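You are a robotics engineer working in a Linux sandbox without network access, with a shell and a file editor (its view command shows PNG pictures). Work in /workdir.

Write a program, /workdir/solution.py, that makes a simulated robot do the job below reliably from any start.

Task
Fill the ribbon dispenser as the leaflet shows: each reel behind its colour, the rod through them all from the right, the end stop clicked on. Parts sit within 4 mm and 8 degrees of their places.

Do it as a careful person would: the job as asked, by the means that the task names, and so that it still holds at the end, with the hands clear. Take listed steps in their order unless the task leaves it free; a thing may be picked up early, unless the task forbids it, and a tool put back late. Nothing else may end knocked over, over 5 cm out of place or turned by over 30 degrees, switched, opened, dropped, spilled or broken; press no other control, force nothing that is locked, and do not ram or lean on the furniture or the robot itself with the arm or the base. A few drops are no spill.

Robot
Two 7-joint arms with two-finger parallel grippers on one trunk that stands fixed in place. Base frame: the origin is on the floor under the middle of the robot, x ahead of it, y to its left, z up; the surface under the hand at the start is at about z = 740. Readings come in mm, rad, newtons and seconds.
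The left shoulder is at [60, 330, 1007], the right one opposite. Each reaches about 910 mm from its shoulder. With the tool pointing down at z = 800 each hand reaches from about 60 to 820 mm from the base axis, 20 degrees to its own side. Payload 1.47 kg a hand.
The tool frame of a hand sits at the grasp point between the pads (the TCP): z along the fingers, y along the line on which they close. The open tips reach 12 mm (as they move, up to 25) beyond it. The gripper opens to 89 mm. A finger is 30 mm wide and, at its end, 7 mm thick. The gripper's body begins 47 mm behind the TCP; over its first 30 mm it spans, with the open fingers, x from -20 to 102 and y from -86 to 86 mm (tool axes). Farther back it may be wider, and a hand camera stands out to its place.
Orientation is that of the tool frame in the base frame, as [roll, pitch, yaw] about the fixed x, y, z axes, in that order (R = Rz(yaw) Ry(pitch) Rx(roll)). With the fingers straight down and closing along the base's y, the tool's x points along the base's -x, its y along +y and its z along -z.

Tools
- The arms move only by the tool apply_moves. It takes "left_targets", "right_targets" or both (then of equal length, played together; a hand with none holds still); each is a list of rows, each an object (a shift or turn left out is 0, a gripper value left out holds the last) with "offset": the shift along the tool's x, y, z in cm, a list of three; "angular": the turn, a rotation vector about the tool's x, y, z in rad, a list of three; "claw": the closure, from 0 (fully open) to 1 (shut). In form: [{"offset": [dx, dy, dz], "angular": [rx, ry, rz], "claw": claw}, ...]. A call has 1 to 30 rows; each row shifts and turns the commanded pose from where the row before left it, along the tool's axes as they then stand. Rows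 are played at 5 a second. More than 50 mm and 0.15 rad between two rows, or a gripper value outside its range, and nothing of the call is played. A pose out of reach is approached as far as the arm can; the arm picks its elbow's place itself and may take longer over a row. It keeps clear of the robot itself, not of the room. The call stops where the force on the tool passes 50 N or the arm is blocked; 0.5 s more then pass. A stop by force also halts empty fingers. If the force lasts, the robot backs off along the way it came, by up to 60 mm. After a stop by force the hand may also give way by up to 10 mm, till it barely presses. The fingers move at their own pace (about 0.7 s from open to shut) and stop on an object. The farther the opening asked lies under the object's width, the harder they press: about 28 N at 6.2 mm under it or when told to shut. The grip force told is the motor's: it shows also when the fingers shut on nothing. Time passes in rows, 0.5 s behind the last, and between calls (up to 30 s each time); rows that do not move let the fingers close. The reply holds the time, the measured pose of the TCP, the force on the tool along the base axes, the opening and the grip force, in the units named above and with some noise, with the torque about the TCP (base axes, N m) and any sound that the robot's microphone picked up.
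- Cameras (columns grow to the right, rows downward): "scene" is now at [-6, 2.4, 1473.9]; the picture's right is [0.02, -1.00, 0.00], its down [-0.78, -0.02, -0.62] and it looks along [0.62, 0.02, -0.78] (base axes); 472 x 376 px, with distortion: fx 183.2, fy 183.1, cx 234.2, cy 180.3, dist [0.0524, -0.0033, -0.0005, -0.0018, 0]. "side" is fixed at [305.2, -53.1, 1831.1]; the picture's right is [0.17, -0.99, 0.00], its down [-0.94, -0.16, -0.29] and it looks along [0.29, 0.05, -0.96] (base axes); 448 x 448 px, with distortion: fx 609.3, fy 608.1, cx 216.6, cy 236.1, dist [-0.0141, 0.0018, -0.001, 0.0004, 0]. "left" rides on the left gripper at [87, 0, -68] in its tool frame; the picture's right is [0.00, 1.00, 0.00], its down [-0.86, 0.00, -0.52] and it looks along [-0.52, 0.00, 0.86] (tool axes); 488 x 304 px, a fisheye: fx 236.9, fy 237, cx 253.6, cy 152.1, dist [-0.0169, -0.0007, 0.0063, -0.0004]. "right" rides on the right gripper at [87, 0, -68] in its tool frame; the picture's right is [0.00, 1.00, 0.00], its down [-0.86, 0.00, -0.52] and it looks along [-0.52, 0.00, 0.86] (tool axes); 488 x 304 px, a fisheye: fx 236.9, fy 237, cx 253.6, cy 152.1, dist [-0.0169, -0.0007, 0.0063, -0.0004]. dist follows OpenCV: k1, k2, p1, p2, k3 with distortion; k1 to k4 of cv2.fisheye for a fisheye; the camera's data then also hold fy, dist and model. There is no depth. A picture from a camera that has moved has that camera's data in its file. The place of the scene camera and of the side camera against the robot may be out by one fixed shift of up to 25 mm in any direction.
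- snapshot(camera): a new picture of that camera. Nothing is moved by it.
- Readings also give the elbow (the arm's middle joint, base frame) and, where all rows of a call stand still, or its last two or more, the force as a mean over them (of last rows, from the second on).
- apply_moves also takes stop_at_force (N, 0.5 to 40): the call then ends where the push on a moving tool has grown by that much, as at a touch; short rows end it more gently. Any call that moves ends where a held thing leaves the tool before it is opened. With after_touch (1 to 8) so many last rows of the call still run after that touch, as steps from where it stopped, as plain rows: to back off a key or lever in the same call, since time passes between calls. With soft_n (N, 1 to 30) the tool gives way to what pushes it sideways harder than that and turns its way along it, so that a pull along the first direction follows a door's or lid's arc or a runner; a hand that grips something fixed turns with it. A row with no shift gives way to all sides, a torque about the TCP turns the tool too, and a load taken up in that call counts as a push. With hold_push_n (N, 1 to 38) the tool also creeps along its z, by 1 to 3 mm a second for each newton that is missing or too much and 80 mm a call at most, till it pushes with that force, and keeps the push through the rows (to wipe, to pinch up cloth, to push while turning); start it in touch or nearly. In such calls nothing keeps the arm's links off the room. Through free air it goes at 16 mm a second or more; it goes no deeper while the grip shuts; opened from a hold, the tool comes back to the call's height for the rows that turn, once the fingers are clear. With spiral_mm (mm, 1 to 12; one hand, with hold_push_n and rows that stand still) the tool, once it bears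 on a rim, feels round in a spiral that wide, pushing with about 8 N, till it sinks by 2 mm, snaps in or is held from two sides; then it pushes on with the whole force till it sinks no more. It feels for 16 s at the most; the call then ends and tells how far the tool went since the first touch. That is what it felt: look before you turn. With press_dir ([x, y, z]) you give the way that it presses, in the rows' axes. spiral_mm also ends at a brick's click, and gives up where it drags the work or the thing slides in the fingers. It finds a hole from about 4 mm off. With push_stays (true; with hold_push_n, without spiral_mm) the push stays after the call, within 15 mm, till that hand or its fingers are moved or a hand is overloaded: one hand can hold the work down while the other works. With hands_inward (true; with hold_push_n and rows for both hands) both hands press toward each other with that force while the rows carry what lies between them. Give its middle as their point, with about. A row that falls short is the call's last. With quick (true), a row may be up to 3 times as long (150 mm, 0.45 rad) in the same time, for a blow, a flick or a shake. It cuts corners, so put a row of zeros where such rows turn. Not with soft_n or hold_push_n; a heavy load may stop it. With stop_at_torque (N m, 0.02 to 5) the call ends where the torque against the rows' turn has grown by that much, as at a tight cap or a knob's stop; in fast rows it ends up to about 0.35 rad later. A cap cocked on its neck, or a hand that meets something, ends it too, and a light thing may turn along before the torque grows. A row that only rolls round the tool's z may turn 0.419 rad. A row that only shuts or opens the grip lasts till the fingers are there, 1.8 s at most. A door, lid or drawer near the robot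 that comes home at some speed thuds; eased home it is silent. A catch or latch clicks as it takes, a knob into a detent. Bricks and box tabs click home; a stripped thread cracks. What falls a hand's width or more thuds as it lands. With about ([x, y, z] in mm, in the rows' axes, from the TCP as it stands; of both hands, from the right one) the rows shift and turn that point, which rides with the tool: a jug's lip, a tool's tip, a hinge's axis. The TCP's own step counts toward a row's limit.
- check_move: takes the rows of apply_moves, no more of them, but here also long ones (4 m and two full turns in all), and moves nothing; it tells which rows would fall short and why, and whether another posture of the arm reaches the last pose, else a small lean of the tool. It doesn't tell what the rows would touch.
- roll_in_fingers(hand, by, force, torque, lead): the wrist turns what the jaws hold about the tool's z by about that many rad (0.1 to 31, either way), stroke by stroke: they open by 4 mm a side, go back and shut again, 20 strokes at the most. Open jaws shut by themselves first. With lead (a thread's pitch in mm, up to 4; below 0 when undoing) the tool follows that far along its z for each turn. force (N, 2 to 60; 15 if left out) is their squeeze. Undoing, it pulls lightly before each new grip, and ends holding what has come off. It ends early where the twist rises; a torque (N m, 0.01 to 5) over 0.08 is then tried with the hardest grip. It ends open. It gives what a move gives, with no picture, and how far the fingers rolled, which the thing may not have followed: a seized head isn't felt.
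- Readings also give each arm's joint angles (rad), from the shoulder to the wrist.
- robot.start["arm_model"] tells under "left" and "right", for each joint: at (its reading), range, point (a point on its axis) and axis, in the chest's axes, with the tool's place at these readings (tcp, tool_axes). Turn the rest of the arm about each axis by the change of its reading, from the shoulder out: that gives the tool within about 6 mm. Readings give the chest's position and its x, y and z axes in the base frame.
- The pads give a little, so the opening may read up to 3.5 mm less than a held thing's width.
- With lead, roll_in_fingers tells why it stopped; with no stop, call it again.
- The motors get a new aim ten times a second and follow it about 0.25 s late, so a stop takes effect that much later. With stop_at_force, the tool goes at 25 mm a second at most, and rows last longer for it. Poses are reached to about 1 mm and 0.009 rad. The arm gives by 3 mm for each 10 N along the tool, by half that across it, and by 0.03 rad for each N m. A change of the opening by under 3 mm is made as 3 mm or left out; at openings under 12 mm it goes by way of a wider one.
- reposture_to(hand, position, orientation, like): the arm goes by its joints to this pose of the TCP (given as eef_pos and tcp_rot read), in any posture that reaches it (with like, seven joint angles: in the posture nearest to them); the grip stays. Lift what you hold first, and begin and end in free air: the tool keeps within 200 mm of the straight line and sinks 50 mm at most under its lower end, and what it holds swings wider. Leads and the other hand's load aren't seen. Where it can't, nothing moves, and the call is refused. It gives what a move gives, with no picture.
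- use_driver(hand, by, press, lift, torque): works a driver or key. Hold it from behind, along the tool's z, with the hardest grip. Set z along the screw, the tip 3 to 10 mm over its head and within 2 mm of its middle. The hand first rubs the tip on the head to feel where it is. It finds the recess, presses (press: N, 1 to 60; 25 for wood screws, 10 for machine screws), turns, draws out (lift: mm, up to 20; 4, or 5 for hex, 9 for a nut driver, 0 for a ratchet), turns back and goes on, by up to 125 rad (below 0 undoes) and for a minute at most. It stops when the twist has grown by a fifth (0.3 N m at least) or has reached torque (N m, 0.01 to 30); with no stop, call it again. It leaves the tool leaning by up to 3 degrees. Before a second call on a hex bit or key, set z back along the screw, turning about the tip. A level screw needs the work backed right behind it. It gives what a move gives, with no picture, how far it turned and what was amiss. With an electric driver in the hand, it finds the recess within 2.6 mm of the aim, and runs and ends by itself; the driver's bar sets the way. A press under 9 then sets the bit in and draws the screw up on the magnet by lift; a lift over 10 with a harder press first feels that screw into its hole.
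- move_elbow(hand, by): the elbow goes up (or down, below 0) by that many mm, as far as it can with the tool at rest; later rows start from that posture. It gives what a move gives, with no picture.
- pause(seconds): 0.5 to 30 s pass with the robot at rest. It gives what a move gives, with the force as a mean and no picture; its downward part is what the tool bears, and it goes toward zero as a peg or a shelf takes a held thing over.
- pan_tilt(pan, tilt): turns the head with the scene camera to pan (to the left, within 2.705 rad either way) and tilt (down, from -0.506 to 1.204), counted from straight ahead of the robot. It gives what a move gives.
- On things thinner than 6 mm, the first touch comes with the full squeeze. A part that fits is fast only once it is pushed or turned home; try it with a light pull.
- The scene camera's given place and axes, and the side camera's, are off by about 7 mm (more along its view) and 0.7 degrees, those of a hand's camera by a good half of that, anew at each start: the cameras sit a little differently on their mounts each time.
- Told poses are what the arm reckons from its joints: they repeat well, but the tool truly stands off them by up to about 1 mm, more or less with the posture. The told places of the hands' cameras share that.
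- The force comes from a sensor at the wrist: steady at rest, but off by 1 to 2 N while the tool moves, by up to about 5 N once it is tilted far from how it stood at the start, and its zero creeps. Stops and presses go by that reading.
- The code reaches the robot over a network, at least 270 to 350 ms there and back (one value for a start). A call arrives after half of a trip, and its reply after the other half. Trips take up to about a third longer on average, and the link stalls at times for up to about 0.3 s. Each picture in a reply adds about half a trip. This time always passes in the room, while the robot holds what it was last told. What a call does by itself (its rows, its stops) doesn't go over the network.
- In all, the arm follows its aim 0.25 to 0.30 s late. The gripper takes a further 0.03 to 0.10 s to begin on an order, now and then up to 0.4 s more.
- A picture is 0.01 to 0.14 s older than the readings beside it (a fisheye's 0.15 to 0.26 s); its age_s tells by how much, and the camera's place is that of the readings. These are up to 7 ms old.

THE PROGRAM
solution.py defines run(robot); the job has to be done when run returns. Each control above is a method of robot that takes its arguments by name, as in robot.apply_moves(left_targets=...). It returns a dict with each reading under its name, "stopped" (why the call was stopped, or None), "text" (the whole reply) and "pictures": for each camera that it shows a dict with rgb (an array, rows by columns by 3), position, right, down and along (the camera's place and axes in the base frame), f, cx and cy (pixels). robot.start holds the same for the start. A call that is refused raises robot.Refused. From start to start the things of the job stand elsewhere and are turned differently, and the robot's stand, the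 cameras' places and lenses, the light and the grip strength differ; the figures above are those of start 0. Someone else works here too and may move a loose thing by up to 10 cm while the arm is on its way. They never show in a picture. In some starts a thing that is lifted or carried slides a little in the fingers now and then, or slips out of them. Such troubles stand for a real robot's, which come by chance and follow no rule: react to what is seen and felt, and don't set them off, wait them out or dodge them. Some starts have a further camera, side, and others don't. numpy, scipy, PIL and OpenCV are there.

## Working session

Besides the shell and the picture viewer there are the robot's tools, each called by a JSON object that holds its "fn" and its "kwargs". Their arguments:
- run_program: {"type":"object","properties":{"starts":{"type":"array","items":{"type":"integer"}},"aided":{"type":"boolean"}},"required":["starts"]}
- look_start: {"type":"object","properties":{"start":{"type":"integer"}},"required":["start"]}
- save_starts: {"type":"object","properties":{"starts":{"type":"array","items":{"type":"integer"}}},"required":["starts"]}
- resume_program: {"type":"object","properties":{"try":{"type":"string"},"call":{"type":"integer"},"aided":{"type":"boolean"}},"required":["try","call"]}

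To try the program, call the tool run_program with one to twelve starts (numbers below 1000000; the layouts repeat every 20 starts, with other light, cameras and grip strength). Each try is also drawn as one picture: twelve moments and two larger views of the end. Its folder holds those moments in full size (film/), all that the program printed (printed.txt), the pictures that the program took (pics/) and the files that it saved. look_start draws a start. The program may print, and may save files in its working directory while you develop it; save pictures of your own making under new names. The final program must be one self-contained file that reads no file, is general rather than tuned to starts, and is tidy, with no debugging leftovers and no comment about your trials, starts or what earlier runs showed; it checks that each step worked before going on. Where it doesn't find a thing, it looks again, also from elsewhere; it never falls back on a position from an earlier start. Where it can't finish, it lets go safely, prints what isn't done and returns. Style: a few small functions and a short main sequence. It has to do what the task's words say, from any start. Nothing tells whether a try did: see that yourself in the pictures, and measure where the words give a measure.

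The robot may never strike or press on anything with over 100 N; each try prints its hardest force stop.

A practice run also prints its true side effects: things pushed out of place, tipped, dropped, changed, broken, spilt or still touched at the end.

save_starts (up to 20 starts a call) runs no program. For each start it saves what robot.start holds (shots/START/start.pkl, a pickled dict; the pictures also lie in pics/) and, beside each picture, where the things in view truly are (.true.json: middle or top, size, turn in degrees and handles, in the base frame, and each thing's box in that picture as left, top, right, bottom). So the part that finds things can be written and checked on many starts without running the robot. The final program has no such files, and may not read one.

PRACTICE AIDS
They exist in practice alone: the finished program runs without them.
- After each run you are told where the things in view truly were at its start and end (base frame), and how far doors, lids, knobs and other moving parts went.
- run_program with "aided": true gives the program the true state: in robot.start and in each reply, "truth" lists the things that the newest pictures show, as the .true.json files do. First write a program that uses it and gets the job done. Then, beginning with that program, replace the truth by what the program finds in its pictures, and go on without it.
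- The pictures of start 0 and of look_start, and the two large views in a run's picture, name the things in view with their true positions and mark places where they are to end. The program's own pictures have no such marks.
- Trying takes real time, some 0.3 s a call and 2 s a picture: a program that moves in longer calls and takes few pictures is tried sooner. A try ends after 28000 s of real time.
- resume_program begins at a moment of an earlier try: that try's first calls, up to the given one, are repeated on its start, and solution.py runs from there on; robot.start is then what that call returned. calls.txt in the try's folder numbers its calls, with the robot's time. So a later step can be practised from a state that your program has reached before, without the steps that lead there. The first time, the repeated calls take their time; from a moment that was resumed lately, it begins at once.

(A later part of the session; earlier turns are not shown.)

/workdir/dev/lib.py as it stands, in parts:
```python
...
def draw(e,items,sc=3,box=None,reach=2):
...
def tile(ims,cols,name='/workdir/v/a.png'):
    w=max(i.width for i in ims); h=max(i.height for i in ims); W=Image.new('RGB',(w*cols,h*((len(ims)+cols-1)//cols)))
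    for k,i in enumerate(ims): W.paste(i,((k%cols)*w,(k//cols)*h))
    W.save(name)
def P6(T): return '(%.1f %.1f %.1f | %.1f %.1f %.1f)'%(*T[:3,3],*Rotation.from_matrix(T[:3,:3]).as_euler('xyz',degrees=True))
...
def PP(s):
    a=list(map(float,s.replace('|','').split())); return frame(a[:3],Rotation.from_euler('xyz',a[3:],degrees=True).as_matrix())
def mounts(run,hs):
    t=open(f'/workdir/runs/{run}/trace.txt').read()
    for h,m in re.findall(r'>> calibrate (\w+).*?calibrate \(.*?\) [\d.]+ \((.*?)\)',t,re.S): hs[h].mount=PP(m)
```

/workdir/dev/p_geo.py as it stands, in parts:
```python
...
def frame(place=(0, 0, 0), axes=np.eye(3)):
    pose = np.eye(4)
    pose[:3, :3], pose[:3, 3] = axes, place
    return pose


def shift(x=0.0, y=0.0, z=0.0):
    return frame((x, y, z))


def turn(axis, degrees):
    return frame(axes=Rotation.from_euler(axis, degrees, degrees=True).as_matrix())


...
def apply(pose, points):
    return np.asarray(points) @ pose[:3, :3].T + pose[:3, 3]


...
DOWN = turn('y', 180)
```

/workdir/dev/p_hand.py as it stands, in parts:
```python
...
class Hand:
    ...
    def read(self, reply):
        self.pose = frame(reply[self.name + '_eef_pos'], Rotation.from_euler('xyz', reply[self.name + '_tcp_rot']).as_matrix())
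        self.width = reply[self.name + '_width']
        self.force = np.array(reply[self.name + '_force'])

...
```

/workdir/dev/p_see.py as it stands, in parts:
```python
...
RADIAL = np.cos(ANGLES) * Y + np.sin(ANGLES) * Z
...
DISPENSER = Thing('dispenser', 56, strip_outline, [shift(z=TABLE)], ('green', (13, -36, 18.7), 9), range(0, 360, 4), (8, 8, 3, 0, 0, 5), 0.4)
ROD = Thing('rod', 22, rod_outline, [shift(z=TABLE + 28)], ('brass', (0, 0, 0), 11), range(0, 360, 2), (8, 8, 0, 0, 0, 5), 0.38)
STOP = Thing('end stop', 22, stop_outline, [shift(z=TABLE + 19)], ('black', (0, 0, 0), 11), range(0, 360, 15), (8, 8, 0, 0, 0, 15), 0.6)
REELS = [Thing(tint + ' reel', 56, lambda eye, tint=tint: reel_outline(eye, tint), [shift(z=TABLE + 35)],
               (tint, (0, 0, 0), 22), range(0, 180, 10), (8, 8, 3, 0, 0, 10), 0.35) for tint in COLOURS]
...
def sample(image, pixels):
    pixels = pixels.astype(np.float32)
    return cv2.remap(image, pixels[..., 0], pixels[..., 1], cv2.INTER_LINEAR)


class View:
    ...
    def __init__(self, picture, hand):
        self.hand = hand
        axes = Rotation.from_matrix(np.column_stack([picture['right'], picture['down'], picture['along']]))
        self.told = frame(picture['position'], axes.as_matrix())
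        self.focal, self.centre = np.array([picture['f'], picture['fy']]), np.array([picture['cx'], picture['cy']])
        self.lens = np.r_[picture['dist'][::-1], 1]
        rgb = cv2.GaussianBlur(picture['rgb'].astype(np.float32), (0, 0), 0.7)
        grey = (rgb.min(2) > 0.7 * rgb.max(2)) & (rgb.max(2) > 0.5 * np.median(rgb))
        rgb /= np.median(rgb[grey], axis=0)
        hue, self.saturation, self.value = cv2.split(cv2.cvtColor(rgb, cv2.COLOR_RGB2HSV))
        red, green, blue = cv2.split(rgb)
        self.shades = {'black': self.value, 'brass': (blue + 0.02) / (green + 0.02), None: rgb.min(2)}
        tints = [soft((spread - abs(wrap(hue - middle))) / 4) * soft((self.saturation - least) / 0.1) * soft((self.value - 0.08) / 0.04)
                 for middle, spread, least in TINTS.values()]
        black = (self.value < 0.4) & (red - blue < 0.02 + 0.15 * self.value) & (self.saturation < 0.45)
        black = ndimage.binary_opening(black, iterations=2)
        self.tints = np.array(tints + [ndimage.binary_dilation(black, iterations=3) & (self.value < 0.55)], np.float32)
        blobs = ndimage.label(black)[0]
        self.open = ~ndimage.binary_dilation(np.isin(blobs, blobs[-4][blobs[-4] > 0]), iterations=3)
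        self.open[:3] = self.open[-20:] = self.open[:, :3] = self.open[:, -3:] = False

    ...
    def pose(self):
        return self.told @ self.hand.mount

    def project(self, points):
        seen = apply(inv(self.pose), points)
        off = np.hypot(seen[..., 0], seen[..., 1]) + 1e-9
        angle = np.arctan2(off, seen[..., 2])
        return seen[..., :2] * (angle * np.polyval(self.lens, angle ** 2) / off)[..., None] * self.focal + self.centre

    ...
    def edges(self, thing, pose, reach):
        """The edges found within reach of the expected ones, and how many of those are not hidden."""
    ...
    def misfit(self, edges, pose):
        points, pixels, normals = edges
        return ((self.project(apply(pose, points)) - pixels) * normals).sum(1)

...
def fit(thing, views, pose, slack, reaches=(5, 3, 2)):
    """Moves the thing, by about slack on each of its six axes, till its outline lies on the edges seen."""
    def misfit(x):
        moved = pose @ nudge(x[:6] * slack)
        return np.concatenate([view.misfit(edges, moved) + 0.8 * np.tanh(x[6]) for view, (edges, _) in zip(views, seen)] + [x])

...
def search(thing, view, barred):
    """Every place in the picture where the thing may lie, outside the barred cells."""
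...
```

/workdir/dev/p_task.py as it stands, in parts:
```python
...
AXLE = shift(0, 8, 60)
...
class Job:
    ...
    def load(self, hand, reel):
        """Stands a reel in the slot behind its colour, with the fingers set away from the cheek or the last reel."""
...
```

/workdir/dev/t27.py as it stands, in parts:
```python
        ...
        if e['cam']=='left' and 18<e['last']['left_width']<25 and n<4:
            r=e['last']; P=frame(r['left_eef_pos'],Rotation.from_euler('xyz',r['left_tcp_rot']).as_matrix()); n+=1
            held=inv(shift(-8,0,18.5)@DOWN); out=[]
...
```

```bash
cd /workdir; grep -h "  calibrate" runs/013_start*/trace.txt | cut -c1-140; cat > dev/t28.py <<'E'
from lib import *
exec(open('p_hand.py').read()+open('p_task.py').read())
for run in sys.argv[1:]:
    L,hs=load(run); mounts(run,hs)
    idx=[i for i,e in enumerate(L) if e['tag'].startswith('sight_rod')]
    for i in idx[2:4:2] or idx[:1]:
        e=L[i]; T={t['name']:t for t in e['read']['truth']+L[i+1]['read']['truth']}
        d=T['ribbon dispenser']; D=shift(*d['centre'])@turn('z',d['yaw'])@shift(z=-40)
        reels=np.array([t['centre'] for n,t in T.items() if 'satin' in n])
        vs=[e['view'],L[i+1]['view']]
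        f=fit(DISPENSER,vs,D,(3,3,0,0,0,1)); f2=fit(DISPENSER,vs,D,(3,3,3,0,0,1))
        r=e['last']; P=frame(r['right_eef_pos'],Rotation.from_euler('xyz',r['right_tcp_rot']).as_matrix()); held=inv(shift(-6,0,17)@DOWN)
        g=max((fit(ROD,vs,P@held@turn('y',k),(3,2,4,0,3,2),(14,7,3,2)) for k in (0,4)),key=lambda f:f.count)
        print(run[4:],'D err',np.round(f.pose[:2,3]-D[:2,3],1),'free z',np.round(f2.pose[:3,3]-D[:3,3],1),'axle-reels x %.1f'%((f.pose@AXLE)[0,3]-reels[:,0].mean()),'rod mid err',np.round(apply(g.pose,[95,0,0])-T['dispenser rod']['centre'],1),'in hand',P6(inv(held)@inv(P)@g.pose),g.count)
E
cd dev; python t28.py 013_start{12,13,14,15,16,17,18,39,44,45,51} 012_start{5,6,7,8,9,10}
```

```text
    calibrate (496.5 34.4 740.0 | 0.00 0.00 -90.74) 0.58 (2.6 3.6 2.9 | -0.39 -0.09 0.86)
    calibrate (494.5 34.5 740.0 | 0.00 0.00 -90.35) 0.31 (-0.6 -3.4 -3.8 | -0.61 0.17 0.30)
    calibrate (603.1 -9.7 740.0 | 0.00 0.00 -108.79) 0.45 (5.7 -3.1 -4.1 | -0.21 0.19 -0.96)
    calibrate (603.3 -12.4 740.0 | 0.00 0.00 -110.23) 0.46 (0.7 -2.9 1.8 | -0.22 0.52 0.52)
    calibrate (447.2 96.9 740.0 | 0.00 0.00 -90.40) 0.37 (4.9 -0.1 3.3 | -0.28 0.35 -0.02)
    calibrate (447.1 97.0 740.0 | 0.00 0.00 -90.57) 0.41 (-0.8 0.9 -4.2 | -0.52 0.06 0.45)
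    calibrate (509.5 27.1 740.0 | 0.00 0.00 -89.93) 0.39 (2.2 -1.4 -6.8 | -0.08 0.35 0.08)
    calibrate (509.1 26.6 740.0 | 0.00 0.00 -90.35) 0.37 (-0.1 -1.1 -0.3 | 0.00 0.34 -0.01)
    calibrate (508.5 -6.9 740.0 | 0.00 0.00 -89.81) 0.4 (1.3 1.4 -1.7 | -0.30 -0.04 -0.28)
    calibrate (507.9 -8.4 740.0 | 0.00 0.00 -90.07) 0.37 (-2.8 -0.5 -3.7 | 0.00 0.05 0.14)
    calibrate (520.9 75.2 740.0 | 0.00 0.00 -90.13) 0.31 (-0.2 0.8 -4.8 | -0.61 0.22 0.12)
    calibrate (519.5 74.3 740.0 | 0.00 0.00 -90.86) 0.37 (-3.8 2.2 3.6 | -0.06 0.27 0.06)
    calibrate (579.9 -18.8 740.0 | 0.00 0.00 -90.46) 0.37 (0.5 0.2 0.4 | -0.12 -0.10 -0.18)
    calibrate (580.1 -18.8 740.0 | 0.00 0.00 -90.36) 0.37 (-1.0 -2.0 -3.2 | -0.26 0.06 0.23)
    calibrate (520.4 -31.2 740.0 | 0.00 0.00 -90.30) 0.54 (-0.2 -3.6 -1.0 | -0.15 0.06 0.03)
    calibrate (519.1 -31.6 740.0 | 0.00 0.00 -90.65) 0.38 (-1.0 -2.7 2.2 | -0.40 0.03 0.50)
    calibrate (578.2 46.0 740.0 | 0.00 0.00 -89.95) 0.33 (0.5 -2.2 -7.6 | -0.29 -0.11 -0.02)
    calibrate (578.4 45.5 740.0 | 0.00 0.00 -90.54) 0.4 (1.0 -1.6 -1.8 | -0.46 0.15 0.46)
    calibrate (483.6 29.1 740.0 | 0.00 0.00 -90.21) 0.38 (-1.7 0.8 -0.7 | -0.01 -0.11 -0.06)
    calibrate (483.5 28.7 740.0 | 0.00 0.00 -90.49) 0.37 (1.0 -5.4 -3.7 | -0.53 0.43 0.19)
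    calibrate (519.3 -3.0 740.0 | 0.00 0.00 -90.72) 0.35 (-2.1 -0.5 1.1 | -0.58 0.00 -0.27)
    calibrate (520.3 -3.7 740.0 | 0.00 0.00 -90.98) 0.37 (-0.7 -3.6 -5.4 | -0.16 0.20 0.35)
    calibrate (531.9 123.5 740.0 | 0.00 0.00 -90.08) 0.31 (1.7 1.5 -4.7 | -0.66 0.10 -0.04)
    calibrate (530.7 123.5 740.0 | 0.00 0.00 -90.37) 0.39 (-2.0 1.0 2.0 | -0.40 -0.25 0.02)
start12 D err [ 4.4 -1.6] free z [ 4.3 -1.5  0.7] axle-reels x 4.4 rod mid err [ 0.7 -0.4  2.3] in hand (-0.8 1.6 0.9 | -0.0 4.1 -0.9) 174
start13 D err [-2.   2.1] free z [-2.   2.3  0.7] axle-reels x -1.7 rod mid err [0.8 2.8 1.4] in hand (2.8 -1.5 0.8 | 0.0 -0.2 1.4) 205
start14 D err [-0.3 -0.1] free z [-0.4 -0.1  0.6] axle-reels x 0.2 rod mid err [-0.4  2.   1.1] in hand (0.9 0.8 0.5 | -0.0 -0.6 0.2) 200
start15 D err [0.9 0.4] free z [ 1.   0.4 -0.2] axle-reels x 1.4 rod mid err [ 1.   1.1 -0.1] in hand (-0.4 -0.2 0.6 | 0.0 -0.2 0.3) 204
start16 D err [1.  0.7] free z [0.9 0.8 0.4] axle-reels x 1.0 rod mid err [0.7 2.6 1.1] in hand (1.5 -0.7 0.7 | -0.0 -1.1 0.3) 211
start17 D err [0.4 0. ] free z [0.3 0.  0. ] axle-reels x 1.4 rod mid err [0.4 0.9 0.8] in hand (0.6 -1.1 0.1 | 0.0 -1.1 0.8) 185
start18 D err [ 0.4 -0.5] free z [ 0.4 -0.5  0.2] axle-reels x 0.6 rod mid err [0.2 0.1 0.6] in hand (0.3 0.5 1.0 | 0.0 -0.0 -0.2) 209
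start39 D err [-0.5  0.9] free z [-0.4  0.9 -0.4] axle-reels x -0.3 rod mid err [-0.1  1.2  0.1] in hand (-0.4 0.4 -0.2 | -0.0 -0.1 0.2) 197
start44 D err [-1.9  1.1] free z [-1.9  1.1  0. ] axle-reels x -0.9 rod mid err [-0.4  1.2  0.5] in hand (-0.4 0.1 0.2 | 0.0 0.1 0.6) 202
start45 D err [-1.4 -0.7] free z [-1.4 -0.7  0.3] axle-reels x -0.4 rod mid err [-0.2  0.3  1.3] in hand (-0.5 0.6 1.3 | 0.0 0.3 0.4) 214
start51 D err [ 0.5 -0.1] free z [ 0.5 -0.1  0.2] axle-reels x 0.8 rod mid err [-0.4  0.9  1.3] in hand (0.3 0.5 1.4 | -0.0 -0.5 0.1) 204
start5 D err [0.7 0.2] free z [0.6 0.2 0.2] axle-reels x 1.2 rod mid err [1.2 1.1 1.4] in hand (1.0 -1.0 1.1 | 0.0 1.6 0.5) 187
start6 D err [-0.9 -0.2] free z [-1.  -0.2  0.4] axle-reels x 0.1 rod mid err [-0.8  0.4  0.3] in hand (0.8 1.6 -0.4 | -0.0 -0.2 0.2) 192
start7 D err [ 0.6 -0.1] free z [ 0.5 -0.   0.5] axle-reels x 1.6 rod mid err [1.  0.3 0.8] in hand (-2.1 -0.5 -0.4 | 0.0 -0.4 -0.6) 193
start8 D err [-0.4  0.5] free z [-0.5  0.5  0.3] axle-reels x -0.5 rod mid err [1.2 1.  2.2] in hand (0.3 -1.8 0.9 | 0.0 -0.4 1.1) 201
start9 D err [-0.8  1.4] free z [-0.8  1.4  0. ] axle-reels x -0.3 rod mid err [0.6 2.5 0.8] in hand (0.5 -0.6 -0.6 | 0.0 -1.2 0.1) 197
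start10 D err [-2.1  0.7] free z [-2.2  0.7  0. ] axle-reels x -1.1 rod mid err [-0.2  1.6  1. ] in hand (-0.7 0.1 -0.4 | 0.0 -0.2 0.7) 197
```

```bash
cd /workdir/dev; cat > t29.py <<'E'
from lib import *
run=sys.argv[1]; L,hs=load(run); 
t=open(f'/workdir/runs/{run}/trace.txt').read()
m=re.search(r'>> calibrate left(.*?)calibrate \((.*?)\) [\d.]+ \((.*?)\)',t,re.S)
idx=[int(x) for x in re.findall(r'pic (\d+)',m.group(1))][-5:]; D=PP(m.group(2)); hs['left'].mount=PP(m.group(3)); ims=[]
for i in idx:
    v=L[i]['view']; ed,n=v.edges(DISPENSER,D,3); r=v.misfit(ed,D); f=fit(DISPENSER,[v],D,(8,8,8,0,0,3))
    d=[t for t in L[i]['read']['truth'] if t['name']=='ribbon dispenser'][0]
    print(i,len(r),np.round([r.mean(),r.std()],2),P6(f.pose),f.count,d['centre'],d['yaw'],L[i]['pic'].get('age_s'),np.round(L[i]['pic']['position'],1),L[i]['last']['left_eef_pos'],L[i]['last']['clock'])
    ims.append(draw(L[i],[(DISPENSER,D)],sc=3,box=(500,760),reach=3))
tile(ims,5)
E
python t29.py 013_start13; python t29.py 013_start39;  python t29.py 013_start17; python t29.py 013_start12
```

```text
11 96 [-0.14  0.36] (603.2 -9.7 740.3 | 0.0 0.0 -108.8) 92 [604.0, -12.0, 780.0] -109.0 0.215 [591.   82.5 962.8] [562.1, 0.0, 894.0] 80.3
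12 67 [0.13 0.69] (602.2 -10.4 739.4 | 0.0 0.0 -109.1) 59 [604.0, -12.0, 780.0] -109.0 0.214 [685.   88.8 920.6] [599.7, 27.1, 885.6] 83.9
13 96 [-0.11  0.49] (603.5 -9.2 740.3 | 0.0 0.0 -108.7) 92 [604.0, -12.0, 780.0] -109.0 0.223 [510.9 111.3 943. ] [508.5, 19.3, 880.7] 87.9
14 96 [-0.06  0.29] (602.8 -9.4 740.6 | 0.0 0.0 -108.7) 92 [604.0, -12.0, 780.0] -109.0 0.208 [522.2 145.9 921. ] [549.7, 44.2, 885.8] 91.9
15 96 [-0.11  0.34] (603.1 -9.6 739.9 | 0.0 0.0 -108.7) 92 [604.0, -12.0, 780.0] -109.0 0.206 [572.4  30.7 977.7] [550.4, -32.4, 888.9] 96.1
11 96 [-0.24  0.39] (520.5 -31.3 740.4 | 0.0 0.0 -90.3) 92 [521.0, -32.0, 780.0] -90.0 0.234 [483.9  50.1 962.6] [483.0, -36.1, 894.5] 74.0
12 67 [0.2 0.5] (520.0 -31.9 738.9 | 0.0 0.0 -90.2) 63 [521.0, -32.0, 780.0] -90.0 0.229 [571.   86.3 920.8] [510.1, 1.6, 885.9] 77.7
13 96 [-0.18  0.55] (519.9 -31.1 739.9 | 0.0 0.0 -90.3) 92 [521.0, -32.0, 780.0] -90.0 0.255 [398.1  50.6 943.2] [425.9, -35.6, 881.4] 81.8
14 96 [-0.19  0.43] (520.3 -30.4 740.6 | 0.0 0.0 -90.3) 92 [521.0, -32.0, 780.0] -90.0 0.248 [398.1  87.8 920.6] [456.9, 2.3, 885.8] 85.9
15 96 [-0.22  0.49] (520.6 -31.7 740.2 | 0.0 0.0 -90.4) 90 [521.0, -32.0, 780.0] -90.0 0.23 [484.2  -5.7 977.9] [483.1, -71.0, 889.5] 90.2
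11 96 [0.04 0.38] (521.1 75.3 740.6 | 0.0 0.0 -90.2) 92 [521.0, 75.0, 780.0] -90.0 0.22 [485.2 163.9 963.1] [484.2, 78.3, 893.8] 81.8
12 66 [0.36 0.41] (520.3 74.6 739.2 | 0.0 0.0 -90.1) 66 [521.0, 75.0, 780.0] -90.0 0.232 [571.6 200.6 921.7] [510.5, 116.1, 886.0] 85.4
13 96 [0.15 0.3 ] (520.9 75.1 739.9 | 0.0 0.0 -90.1) 92 [521.0, 75.0, 780.0] -90.0 0.229 [399.5 164.7 943.9] [427.0, 78.7, 881.5] 89.4
14 96 [0.16 0.27] (520.6 75.6 740.6 | 0.0 0.0 -90.1) 92 [521.0, 75.0, 780.0] -90.0 0.24 [399.4 201.7 921.7] [458.2, 116.7, 885.7] 93.4
15 96 [0.11 0.32] (520.9 75.3 739.9 | 0.0 0.0 -90.0) 93 [521.0, 75.0, 780.0] -90.0 0.235 [485.1 108.8 977.7] [484.3, 43.4, 889.3] 97.5
22 96 [-0.18  0.69] (496.1 35.0 739.9 | 0.0 0.0 -90.7) 92 [494.0, 36.0, 780.0] -90.0 0.202 [456.5 129.2 961.9] [456.0, 42.4, 893.5] 125.4
23 70 [0.13 0.41] (496.4 34.4 739.6 | 0.0 0.0 -90.7) 68 [494.0, 36.0, 780.0] -90.0 0.19 [542.4 165.6 919.6] [482.2, 80.0, 885.4] 129.0
24 96 [-0.13  0.54] (496.8 34.2 740.5 | 0.0 0.0 -90.8) 92 [494.0, 36.0, 780.0] -90.0 0.195 [371.1 128.8 942.7] [398.9, 42.2, 881.0] 133.1
25 96 [-0.17  0.31] (496.2 35.0 740.8 | 0.0 0.0 -90.7) 92 [494.0, 36.0, 780.0] -90.0 0.199 [370.4 165.5 920.1] [429.4, 79.8, 885.4] 137.2
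26 96 [-0.22  0.42] (496.4 34.0 740.4 | 0.0 0.0 -90.9) 96 [494.0, 36.0, 780.0] -90.0 0.198 [456.1  74.  977.3] [456.0, 7.2, 889.4] 141.4
```

View /workdir/v/a.png

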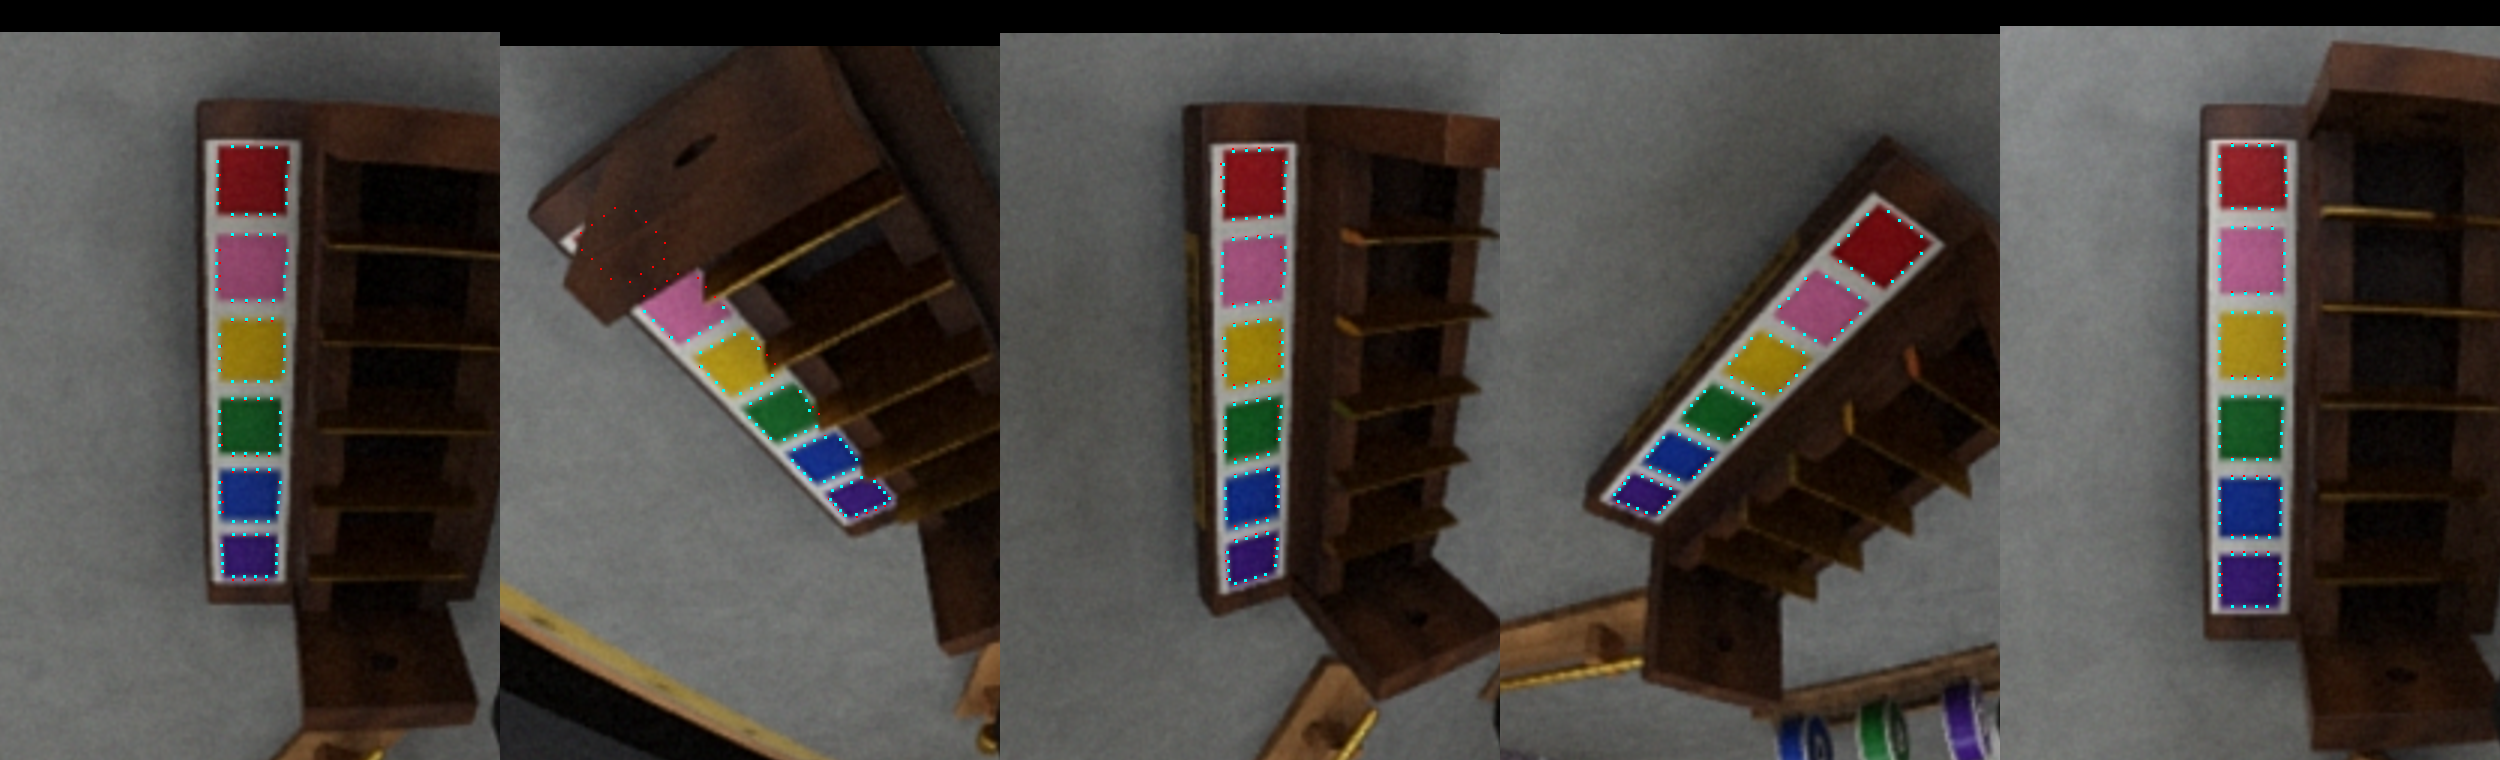

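```bash
cd /workdir; sed -n 606,660p runs/013_start13/trace.txt | cut -c1-150 | grep -v "snap\|satin"; grep -m1 "stopped in row" runs/013_start13/trace.txt | cut -c150-; sed -n 244,260p runs/013_start47/trace.txt | cut -c1-150; sed -n 536,552p runs/013_start15/trace.txt | cut -c1-170
```

```text
    fit dispenser (599.2 -10.2 741.0 | 0.00 0.00 -111.49) 0.89/85
    fit dispenser (598.9 -10.5 740.0 | 0.00 0.00 -111.47) 0.92/88
    fit end stop (642.9 79.6 798.8 | 0.00 0.00 -111.47) 0.00/0
>> slide_stop_on
>> take left end stop
>> reach_for left end stop
>> find end stop
    best_fix end stop (437.7 75.1 759.0 | 0.00 0.00 126.35)
#285 t=515.1 apply l[20] p=[441.7, 67.7, 886.5] F=[0.1, 0.2, 0.3] w=43.9 g=0.0  
    fit end stop (436.1 78.4 759.0 | 0.00 0.00 129.33) 0.88/49
#287 t=517.3 apply l[4] p=[440.6, 71.5, 812.2] F=[0.1, 0.3, 0.5] w=43.9 g=0.0  
#288 t=518.7 apply l[3] p=[441.4, 72.5, 813.5] F=[0.0, 0.3, 0.4] w=43.9 g=0.0  
#289 t=520.2 apply l[3] p=[441.4, 72.5, 813.4] F=[0.1, 0.2, 0.4] w=43.9 g=0.0  
    fit end stop (435.9 77.9 759.0 | 0.00 0.00 129.84) 0.93/52
#291 t=522.1 apply l[3] p=[440.4, 71.5, 813.3] F=[0.1, 0.3, 0.3] w=43.9 g=0.0  
#292 t=524.8 apply l[7] p=[441.3, 71.6, 777.4] F=[0.3, 0.3, 0.4] w=43.9 g=0.1 {'stop_at_force': 5} 
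    fit end stop (435.8 77.7 759.0 | 0.00 0.00 129.95) 0.86/48
#294 t=526.6 apply l[1] p=[441.3, 71.6, 777.4] F=[0.4, 0.4, 0.5] w=21.6 g=27.6  
   ~ end stop [435.0, 79.0, 877.0] -143.0
#295 t=528.9 apply l[7] p=[440.7, 71.6, 895.6] F=[0.3, 0.2, 0.2] w=21.6 g=27.3  
>> inspect left
   ~ end stop [606.0, 8.0, 911.0] -22.0
#296 t=533.4 apply l[18] p=[609.6, 17.4, 930.1] F=[0.1, 0.1, 0.2] w=21.6 g=27.5  
    fit dispenser (599.5 -10.6 740.3 | 0.00 0.00 -111.49) 0.92/88
    fit dispenser (599.4 -10.8 740.0 | 0.00 0.00 -111.48) 0.94/90
>> back_up right
#298 t=536.8 apply r[10] p=[554.9, -144.6, 850.7] F=[0.8, -0.2, 0.3] w=0.0 g=22.6  
#299 t=539.4 apply r[6] p=[555.4, -144.2, 817.0] F=[0.9, -0.5, 0.5] w=0.0 g=22.7 {'stop_at_force': 4} 
#300 t=542.1 apply r[15] p=[560.2, -131.3, 816.9] F=[0.9, -1.3, -0.1] w=0.0 g=22.9 {'stop_at_force': 2.5} stopped in row 9 (right hand): the force on 
#301 t=543.5 apply r[3] p=[559.0, -133.5, 816.8] F=[0.8, -0.4, 0.4] w=0.0 g=22.4  
>> inspect left
#302 t=545.0 apply l[3] p=[609.7, 17.5, 930.2] F=[0.1, 0.3, 0.2] w=21.6 g=27.7  
    fit dispenser (599.4 -10.6 740.8 | 0.00 0.00 -111.46) 0.92/88
    fit dispenser (599.1 -10.9 740.0 | 0.00 0.00 -111.45) 0.97/93
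>> line_up left end stop
   ~ end stop [650.0, 98.0, 823.0] -23.0
#304 t=548.0 apply l[8] p=[653.2, 106.6, 841.9] F=[0.0, 0.2, 0.4] w=21.6 g=28.2  
    fit end stop (650.8 99.1 823.0 | -0.29 0.97 -110.90) 0.90/47
    fit end stop (650.8 99.2 823.1 | -0.29 1.03 -110.87) 0.90/47
    fit dispenser (598.6 -12.4 740.0 | 0.00 0.00 -112.10) 0.33/10
   ~ end stop [650.0, 97.0, 799.0] -6.0
#306 t=550.2 apply l[4] p=[653.1, 106.8, 817.2] F=[0.3, 0.2, 0.4] w=21.6 g=28.0  
#307 t=551.6 apply l[3] p=[653.0, 107.9, 818.1] F=[0.2, 0.3, 0.3] w=21.6 g=27.6  
    fit end stop (650.4 100.2 798.9 | -0.01 0.63 -111.20) 0.89/42
    fit end stop (668.1 104.4 799.9 | -0.25 -2.15 -98.14) 0.40/12
    fit dispenser (600.0 -11.8 740.0 | 0.00 0.00 -111.39) 0.23/7
   ~ end stop [646.0, 88.0, 800.0] 2.0
#309 t=554.3 apply l[13] p=[649.7, 98.0, 817.9] F=[0.6, 0.8, 0.3] w=21.6 g=27.4 {'stop_at_force': 3} stopped in row 6 (left hand): the force on the to
e tool changed by as much as was asked; the commanded pose now lies on the row's line, as far along as the tool got
#122 t=227.8 apply r[6] p=[519.8, -34.3, 930.0] F=[-0.1, -0.2, -0.3] w=89.0 g=0.1  
#123 snap right -> pic 41 inspect right
    fit dispenser (520.4 -3.9 740.4 | 0.00 0.00 -90.99) 0.91/87
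    fit dispenser (520.4 -3.7 740.0 | 0.00 0.00 -91.00) 0.91/87
    fit purple reel (527.2 -68.9 798.0 | 0.00 0.00 -91.00) 0.00/0
    fit blue reel (527.7 -42.9 798.0 | 0.00 0.00 -91.00) 0.00/0
    fit green reel (528.1 -16.9 798.0 | 0.00 0.00 -91.00) 0.00/0
>> load right purple reel
>> take right purple reel
>> reach_for right purple reel
>> find purple reel
    best_fix purple reel (708.4 -182.5 774.8 | 0.00 0.00 102.09)
#124 t=231.0 apply r[8] p=[706.0, -178.9, 897.9] F=[0.0, 0.2, -0.2] w=77.4 g=0.1  
#125 snap right -> pic 42 find purple reel
    fit purple reel (708.2 -181.5 774.2 | 0.00 0.00 101.75) 0.27/23
    best_fix purple reel None
!! FAILED in reach_for the purple reel is no longer where it was
    fit end stop (528.4 264.5 759.0 | 0.00 0.00 105.81) 0.95/53
#258 t=495.9 apply l[1] p=[525.7, 271.9, 777.4] F=[-0.2, 0.0, 0.3] w=21.6 g=27.9  
   ~ end stop [527.0, 267.0, 877.0] -164.0
#259 t=498.3 apply l[7] p=[525.8, 271.5, 895.2] F=[0.0, 0.1, -0.1] w=21.6 g=28.0  
>> inspect left
   ~ end stop [507.0, 51.0, 911.0] 170.0
#260 t=501.3 apply l[10] p=[507.3, 56.3, 929.2] F=[-0.2, 0.2, 0.2] w=21.6 g=27.6  
#261 snap left -> pic 83 inspect left
    fit dispenser (506.8 27.6 740.2 | 0.00 0.00 -91.83) 0.95/88
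    fit dispenser (506.8 27.5 740.0 | 0.00 0.00 -91.83) 0.95/88
>> back_up right
#262 t=505.1 apply r[11] p=[510.7, -110.9, 850.1] F=[0.0, 0.2, -0.1] w=0.0 g=22.6  
#263 t=507.1 apply r[6] p=[511.7, -111.0, 834.0] F=[-0.1, 0.2, 0.0] w=0.0 g=22.6 {'stop_at_force': 4} stopped in row 4 (right hand): the force on the tool changed by as m
#264 t=508.7 apply r[18] p=[511.2, -110.1, 834.3] F=[-0.2, 1.1, 1.2] w=0.0 g=22.6 {'stop_at_force': 2.5} stopped in row 3 (right hand): the force on the tool changed by a
!! FAILED in back_up the fingers do not meet the end of the rod
#265 t=511.9 apply r[11] p=[499.5, -340.3, 989.2] F=[-0.1, 0.4, -0.3] w=0.0 g=22.6  
#266 t=513.7 apply r[1] p=[499.4, -340.6, 989.2] F=[-0.1, 0.4, -0.2] w=88.8 g=0.2  
```

```bash
cd /workdir; grep -n "dispenser rod\|ribbon disp" runs/013_start15/trace.txt | tail -8;  grep -n "dispenser rod\|ribbon disp" runs/013_start13/trace.txt | tail -3; grep "snap left" runs/013_start13/trace.txt | grep "#308\|#305"; cd dev; python - <<'E'
from lib import *
ims=[]
L,hs=load('013_start47'); mounts('013_start47',hs)
ims.append(draw(L[42],[(REELS[5],PP('708.2 -181.5 774.2 0 0 101.75'))],sc=2))
v=L[42]['view']; ims.append(Image.fromarray((np.dstack([v.tints[5],v.tints[4],v.open*0.4])*255).astype(np.uint8)).resize((976,608)))
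u=v.project(np.array([708.2,-181.5,774.2+26])).astype(int); print(u,L[42]['pic']['rgb'][u[1]-2:u[1]+3:2,u[0]-15:u[0]+16:10].reshape(-1,3).tolist())
L,hs=load('013_start15'); ims.append(Image.fromarray(L[83]['pic']['rgb']).resize((976,608),Image.BICUBIC))
L,hs=load('013_start13'); i=[k for k,e in enumerate(L) if e['n']==308][0]; ims.append(Image.fromarray(L[i]['pic']['rgb']).resize((976,608),Image.BICUBIC))
tile(ims,2)
E
```

```text
466:   ~ dispenser rod [518.0, -183.0, 798.0] 1.0
481:   ~ dispenser rod [518.0, -176.0, 799.0] 1.0
486:   ~ dispenser rod [518.0, -154.0, 800.0] 1.0
491:   ~ dispenser rod [518.0, -7.0, 800.0] -1.0
499:   ~ dispenser rod [517.0, 11.0, 801.0] 1.0
502:   ~ dispenser rod [517.0, 23.0, 801.0] 1.0
507:   ~ dispenser rod [514.0, 9.0, 799.0] -2.0
611:   ~ dispenser rod [514.0, 23.0, 799.0] -1.0
707:   ~ dispenser rod [603.0, -24.0, 799.0] -22.0
776:   ~ dispenser rod [606.0, -18.0, 799.0] -22.0
839:   ~ dispenser rod [605.0, -22.0, 799.0] -22.0
#305 snap left -> pic 82 line_up left end stop
#308 snap left -> pic 83 line_up left end stop
[267 137] [[58, 23, 70], [61, 23, 77], [121, 88, 120], [90, 53, 100], [58, 23, 70], [62, 25, 79], [123, 89, 121], [90, 53, 100], [58, 23, 69], [64, 26, 80], [123, 89, 121], [90, 52, 99]]
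```

View /workdir/v/a.png

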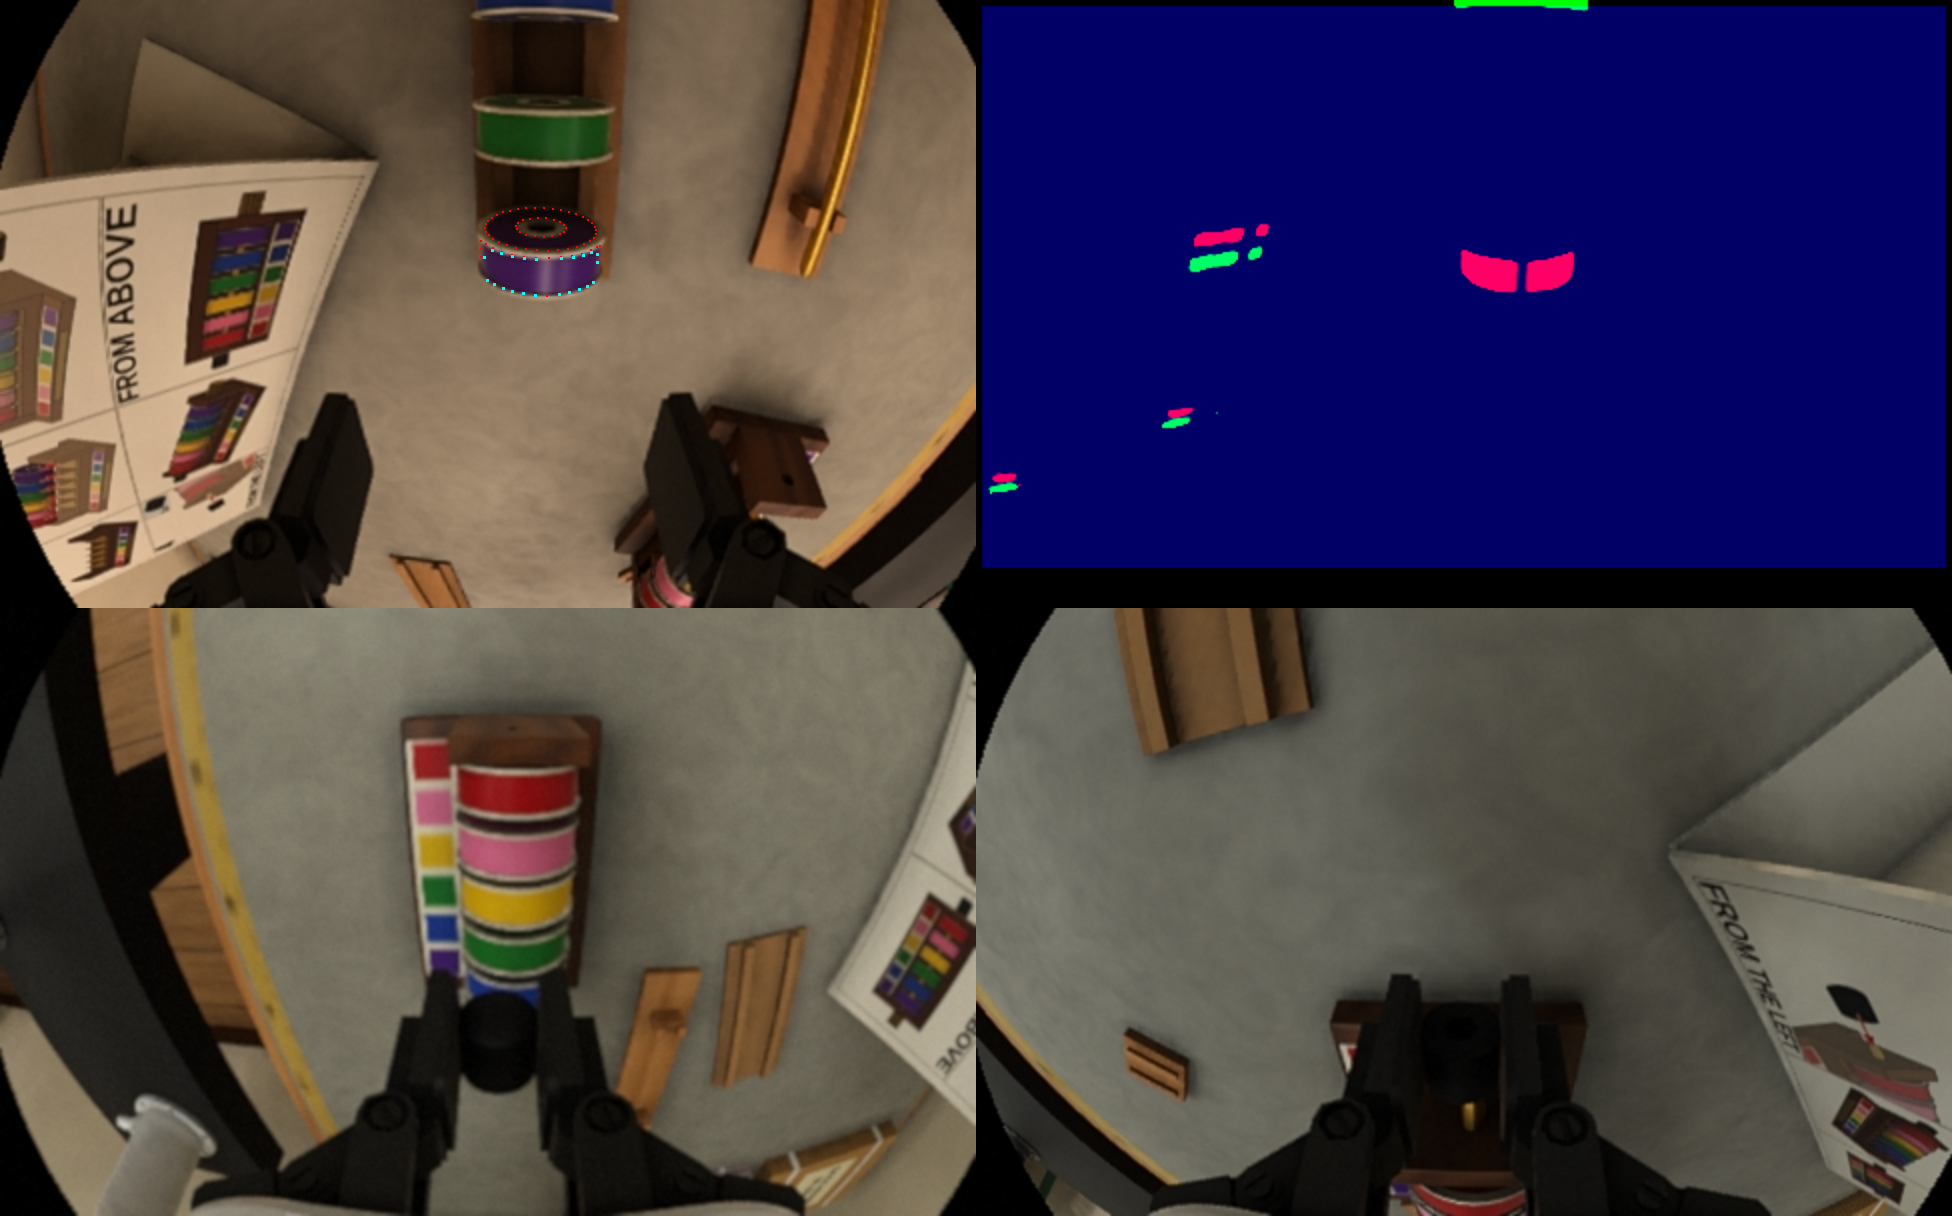

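```bash
cd /workdir; sed -n 496,514p runs/013_start15/trace.txt | cut -c1-150; cd dev; cat > t30.py <<'E'
from lib import *
exec(open('p_hand.py').read()+open('p_task.py').read())
ims=[]
for run in sys.argv[1:]:
    L,hs=load(run); mounts(run,hs); n=0; out=[]
    for i,e in enumerate(L):
        if e['cam']=='left' and 18<e['last']['left_width']<25 and n<4:
            r=e['last']; P=frame(r['left_eef_pos'],Rotation.from_euler('xyz',r['left_tcp_rot']).as_matrix()); n+=1
            held=inv(shift(-8,0,18.5)@DOWN); v=e['view']
            f=fit(STOP,[v],P@held,(5,2,5,0,8,3),(8,5,3,2))
            mid,rim=(np.median(sample(v.value,v.project(apply(f.pose,-11*X+r*RADIAL))[None])) for r in (1.5,7))
            out.append('%.3f/%.3f=%.2f'%(mid,rim,mid/rim))
            if n==1:
                u=v.project(f.pose[:3,3]).astype(int); c=e['pic']['rgb'][u[1]-40:u[1]+40,u[0]-40:u[0]+40]
                ims.append(Image.fromarray(np.clip(c*4.,0,255).astype(np.uint8)).resize((240,240),Image.BICUBIC))
    print(run[4:],*out)
tile(ims,6)
E
python t30.py 013_start{13,14,15,16,17,18,39,44,45,51} 012_start{5,6,7,8,9,10,11}
```

```text
#239 t=462.8 apply r[3] p=[517.8, -107.5, 816.0] F=[-0.6, 0.3, -2.0] w=21.6 g=28.2  
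#240 t=464.5 apply r[3] p=[517.8, -107.5, 817.4] F=[-0.3, 0.5, -2.8] w=21.6 g=27.7  
>> push_rod
   ~ dispenser rod [517.0, 11.0, 801.0] 1.0
#241 t=467.6 apply r[11] p=[517.5, -89.1, 817.4] F=[-0.4, 0.7, -3.5] w=21.6 g=27.5 {'stop_at_force': 3.5} 
>> push_rod
   ~ dispenser rod [517.0, 23.0, 801.0] 1.0
#242 t=470.4 apply r[9] p=[518.1, -76.8, 817.2] F=[-0.8, -1.9, -2.9] w=21.6 g=28.5 {'stop_at_force': 3.5} 
#243 t=471.8 apply r[1] p=[519.8, -76.6, 818.7] F=[1.5, -2.3, 0.1] w=39.6 g=0.1  
   ~ purple satin reel [512.0, -38.0, 798.0] 179.0
   ~ blue satin reel [513.0, -11.0, 798.0] 179.0
   ~ dispenser rod [514.0, 9.0, 799.0] -2.0
#244 t=473.9 apply r[6] p=[517.3, -75.3, 907.5] F=[0.4, 0.3, -0.5] w=40.0 g=0.0  
#245 snap right -> pic 78 push_rod 
    fit dispenser (505.8 29.0 740.0 | 0.00 0.00 -90.81) 0.70/47
    fit rod (510.3 -73.5 800.0 | 0.00 0.00 91.23) 0.14/19
>> cap
#246 t=477.3 apply r[9] p=[500.5, -339.3, 991.3] F=[0.0, 0.7, -0.3] w=40.0 g=0.0  
#247 t=479.1 apply r[1] p=[500.6, -339.1, 991.1] F=[0.0, 0.7, -0.3] w=88.8 g=0.1  
start13 0.002/0.065=0.03 0.006/0.060=0.09 0.004/0.053=0.07 0.008/0.067=0.11
start14 0.108/0.105=1.02 0.101/0.091=1.11 0.098/0.097=1.01 0.098/0.091=1.07
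start15 0.108/0.103=1.05 0.110/0.102=1.08 0.106/0.096=1.10 0.102/0.099=1.03
start16 0.126/0.125=1.00 0.128/0.124=1.03 0.114/0.112=1.02 0.117/0.113=1.03
start17 0.105/0.089=1.18 0.093/0.086=1.08 0.099/0.088=1.12 0.078/0.077=1.01
start18 0.135/0.126=1.07 0.130/0.122=1.06 0.115/0.110=1.05 0.122/0.110=1.11
start39 0.108/0.102=1.07 0.106/0.103=1.02 0.105/0.098=1.07 0.105/0.095=1.10
start44 0.097/0.085=1.14 0.095/0.086=1.11 0.082/0.077=1.07 0.096/0.088=1.09
start45 0.109/0.080=1.36 0.080/0.083=0.96 0.097/0.089=1.08 0.091/0.081=1.12
start51 0.123/0.104=1.18 0.139/0.120=1.16 0.121/0.114=1.06 0.109/0.102=1.06
start5 0.103/0.092=1.11 0.102/0.089=1.15 0.098/0.088=1.12 0.106/0.098=1.07
start6 0.102/0.102=1.01 0.102/0.102=1.00 0.086/0.080=1.08
start7 0.122/0.114=1.07 0.112/0.114=0.98 0.107/0.102=1.04 0.116/0.114=1.02
start8 0.085/0.077=1.10 0.082/0.074=1.11 0.080/0.077=1.04 0.091/0.080=1.13
start9 0.094/0.091=1.03 0.105/0.097=1.07 0.102/0.098=1.04 0.107/0.097=1.10
start10 0.098/0.093=1.05 0.095/0.090=1.06 0.107/0.098=1.09
start11 0.106/0.106=1.00 0.097/0.089=1.09 0.103/0.094=1.10 0.099/0.098=1.02
```

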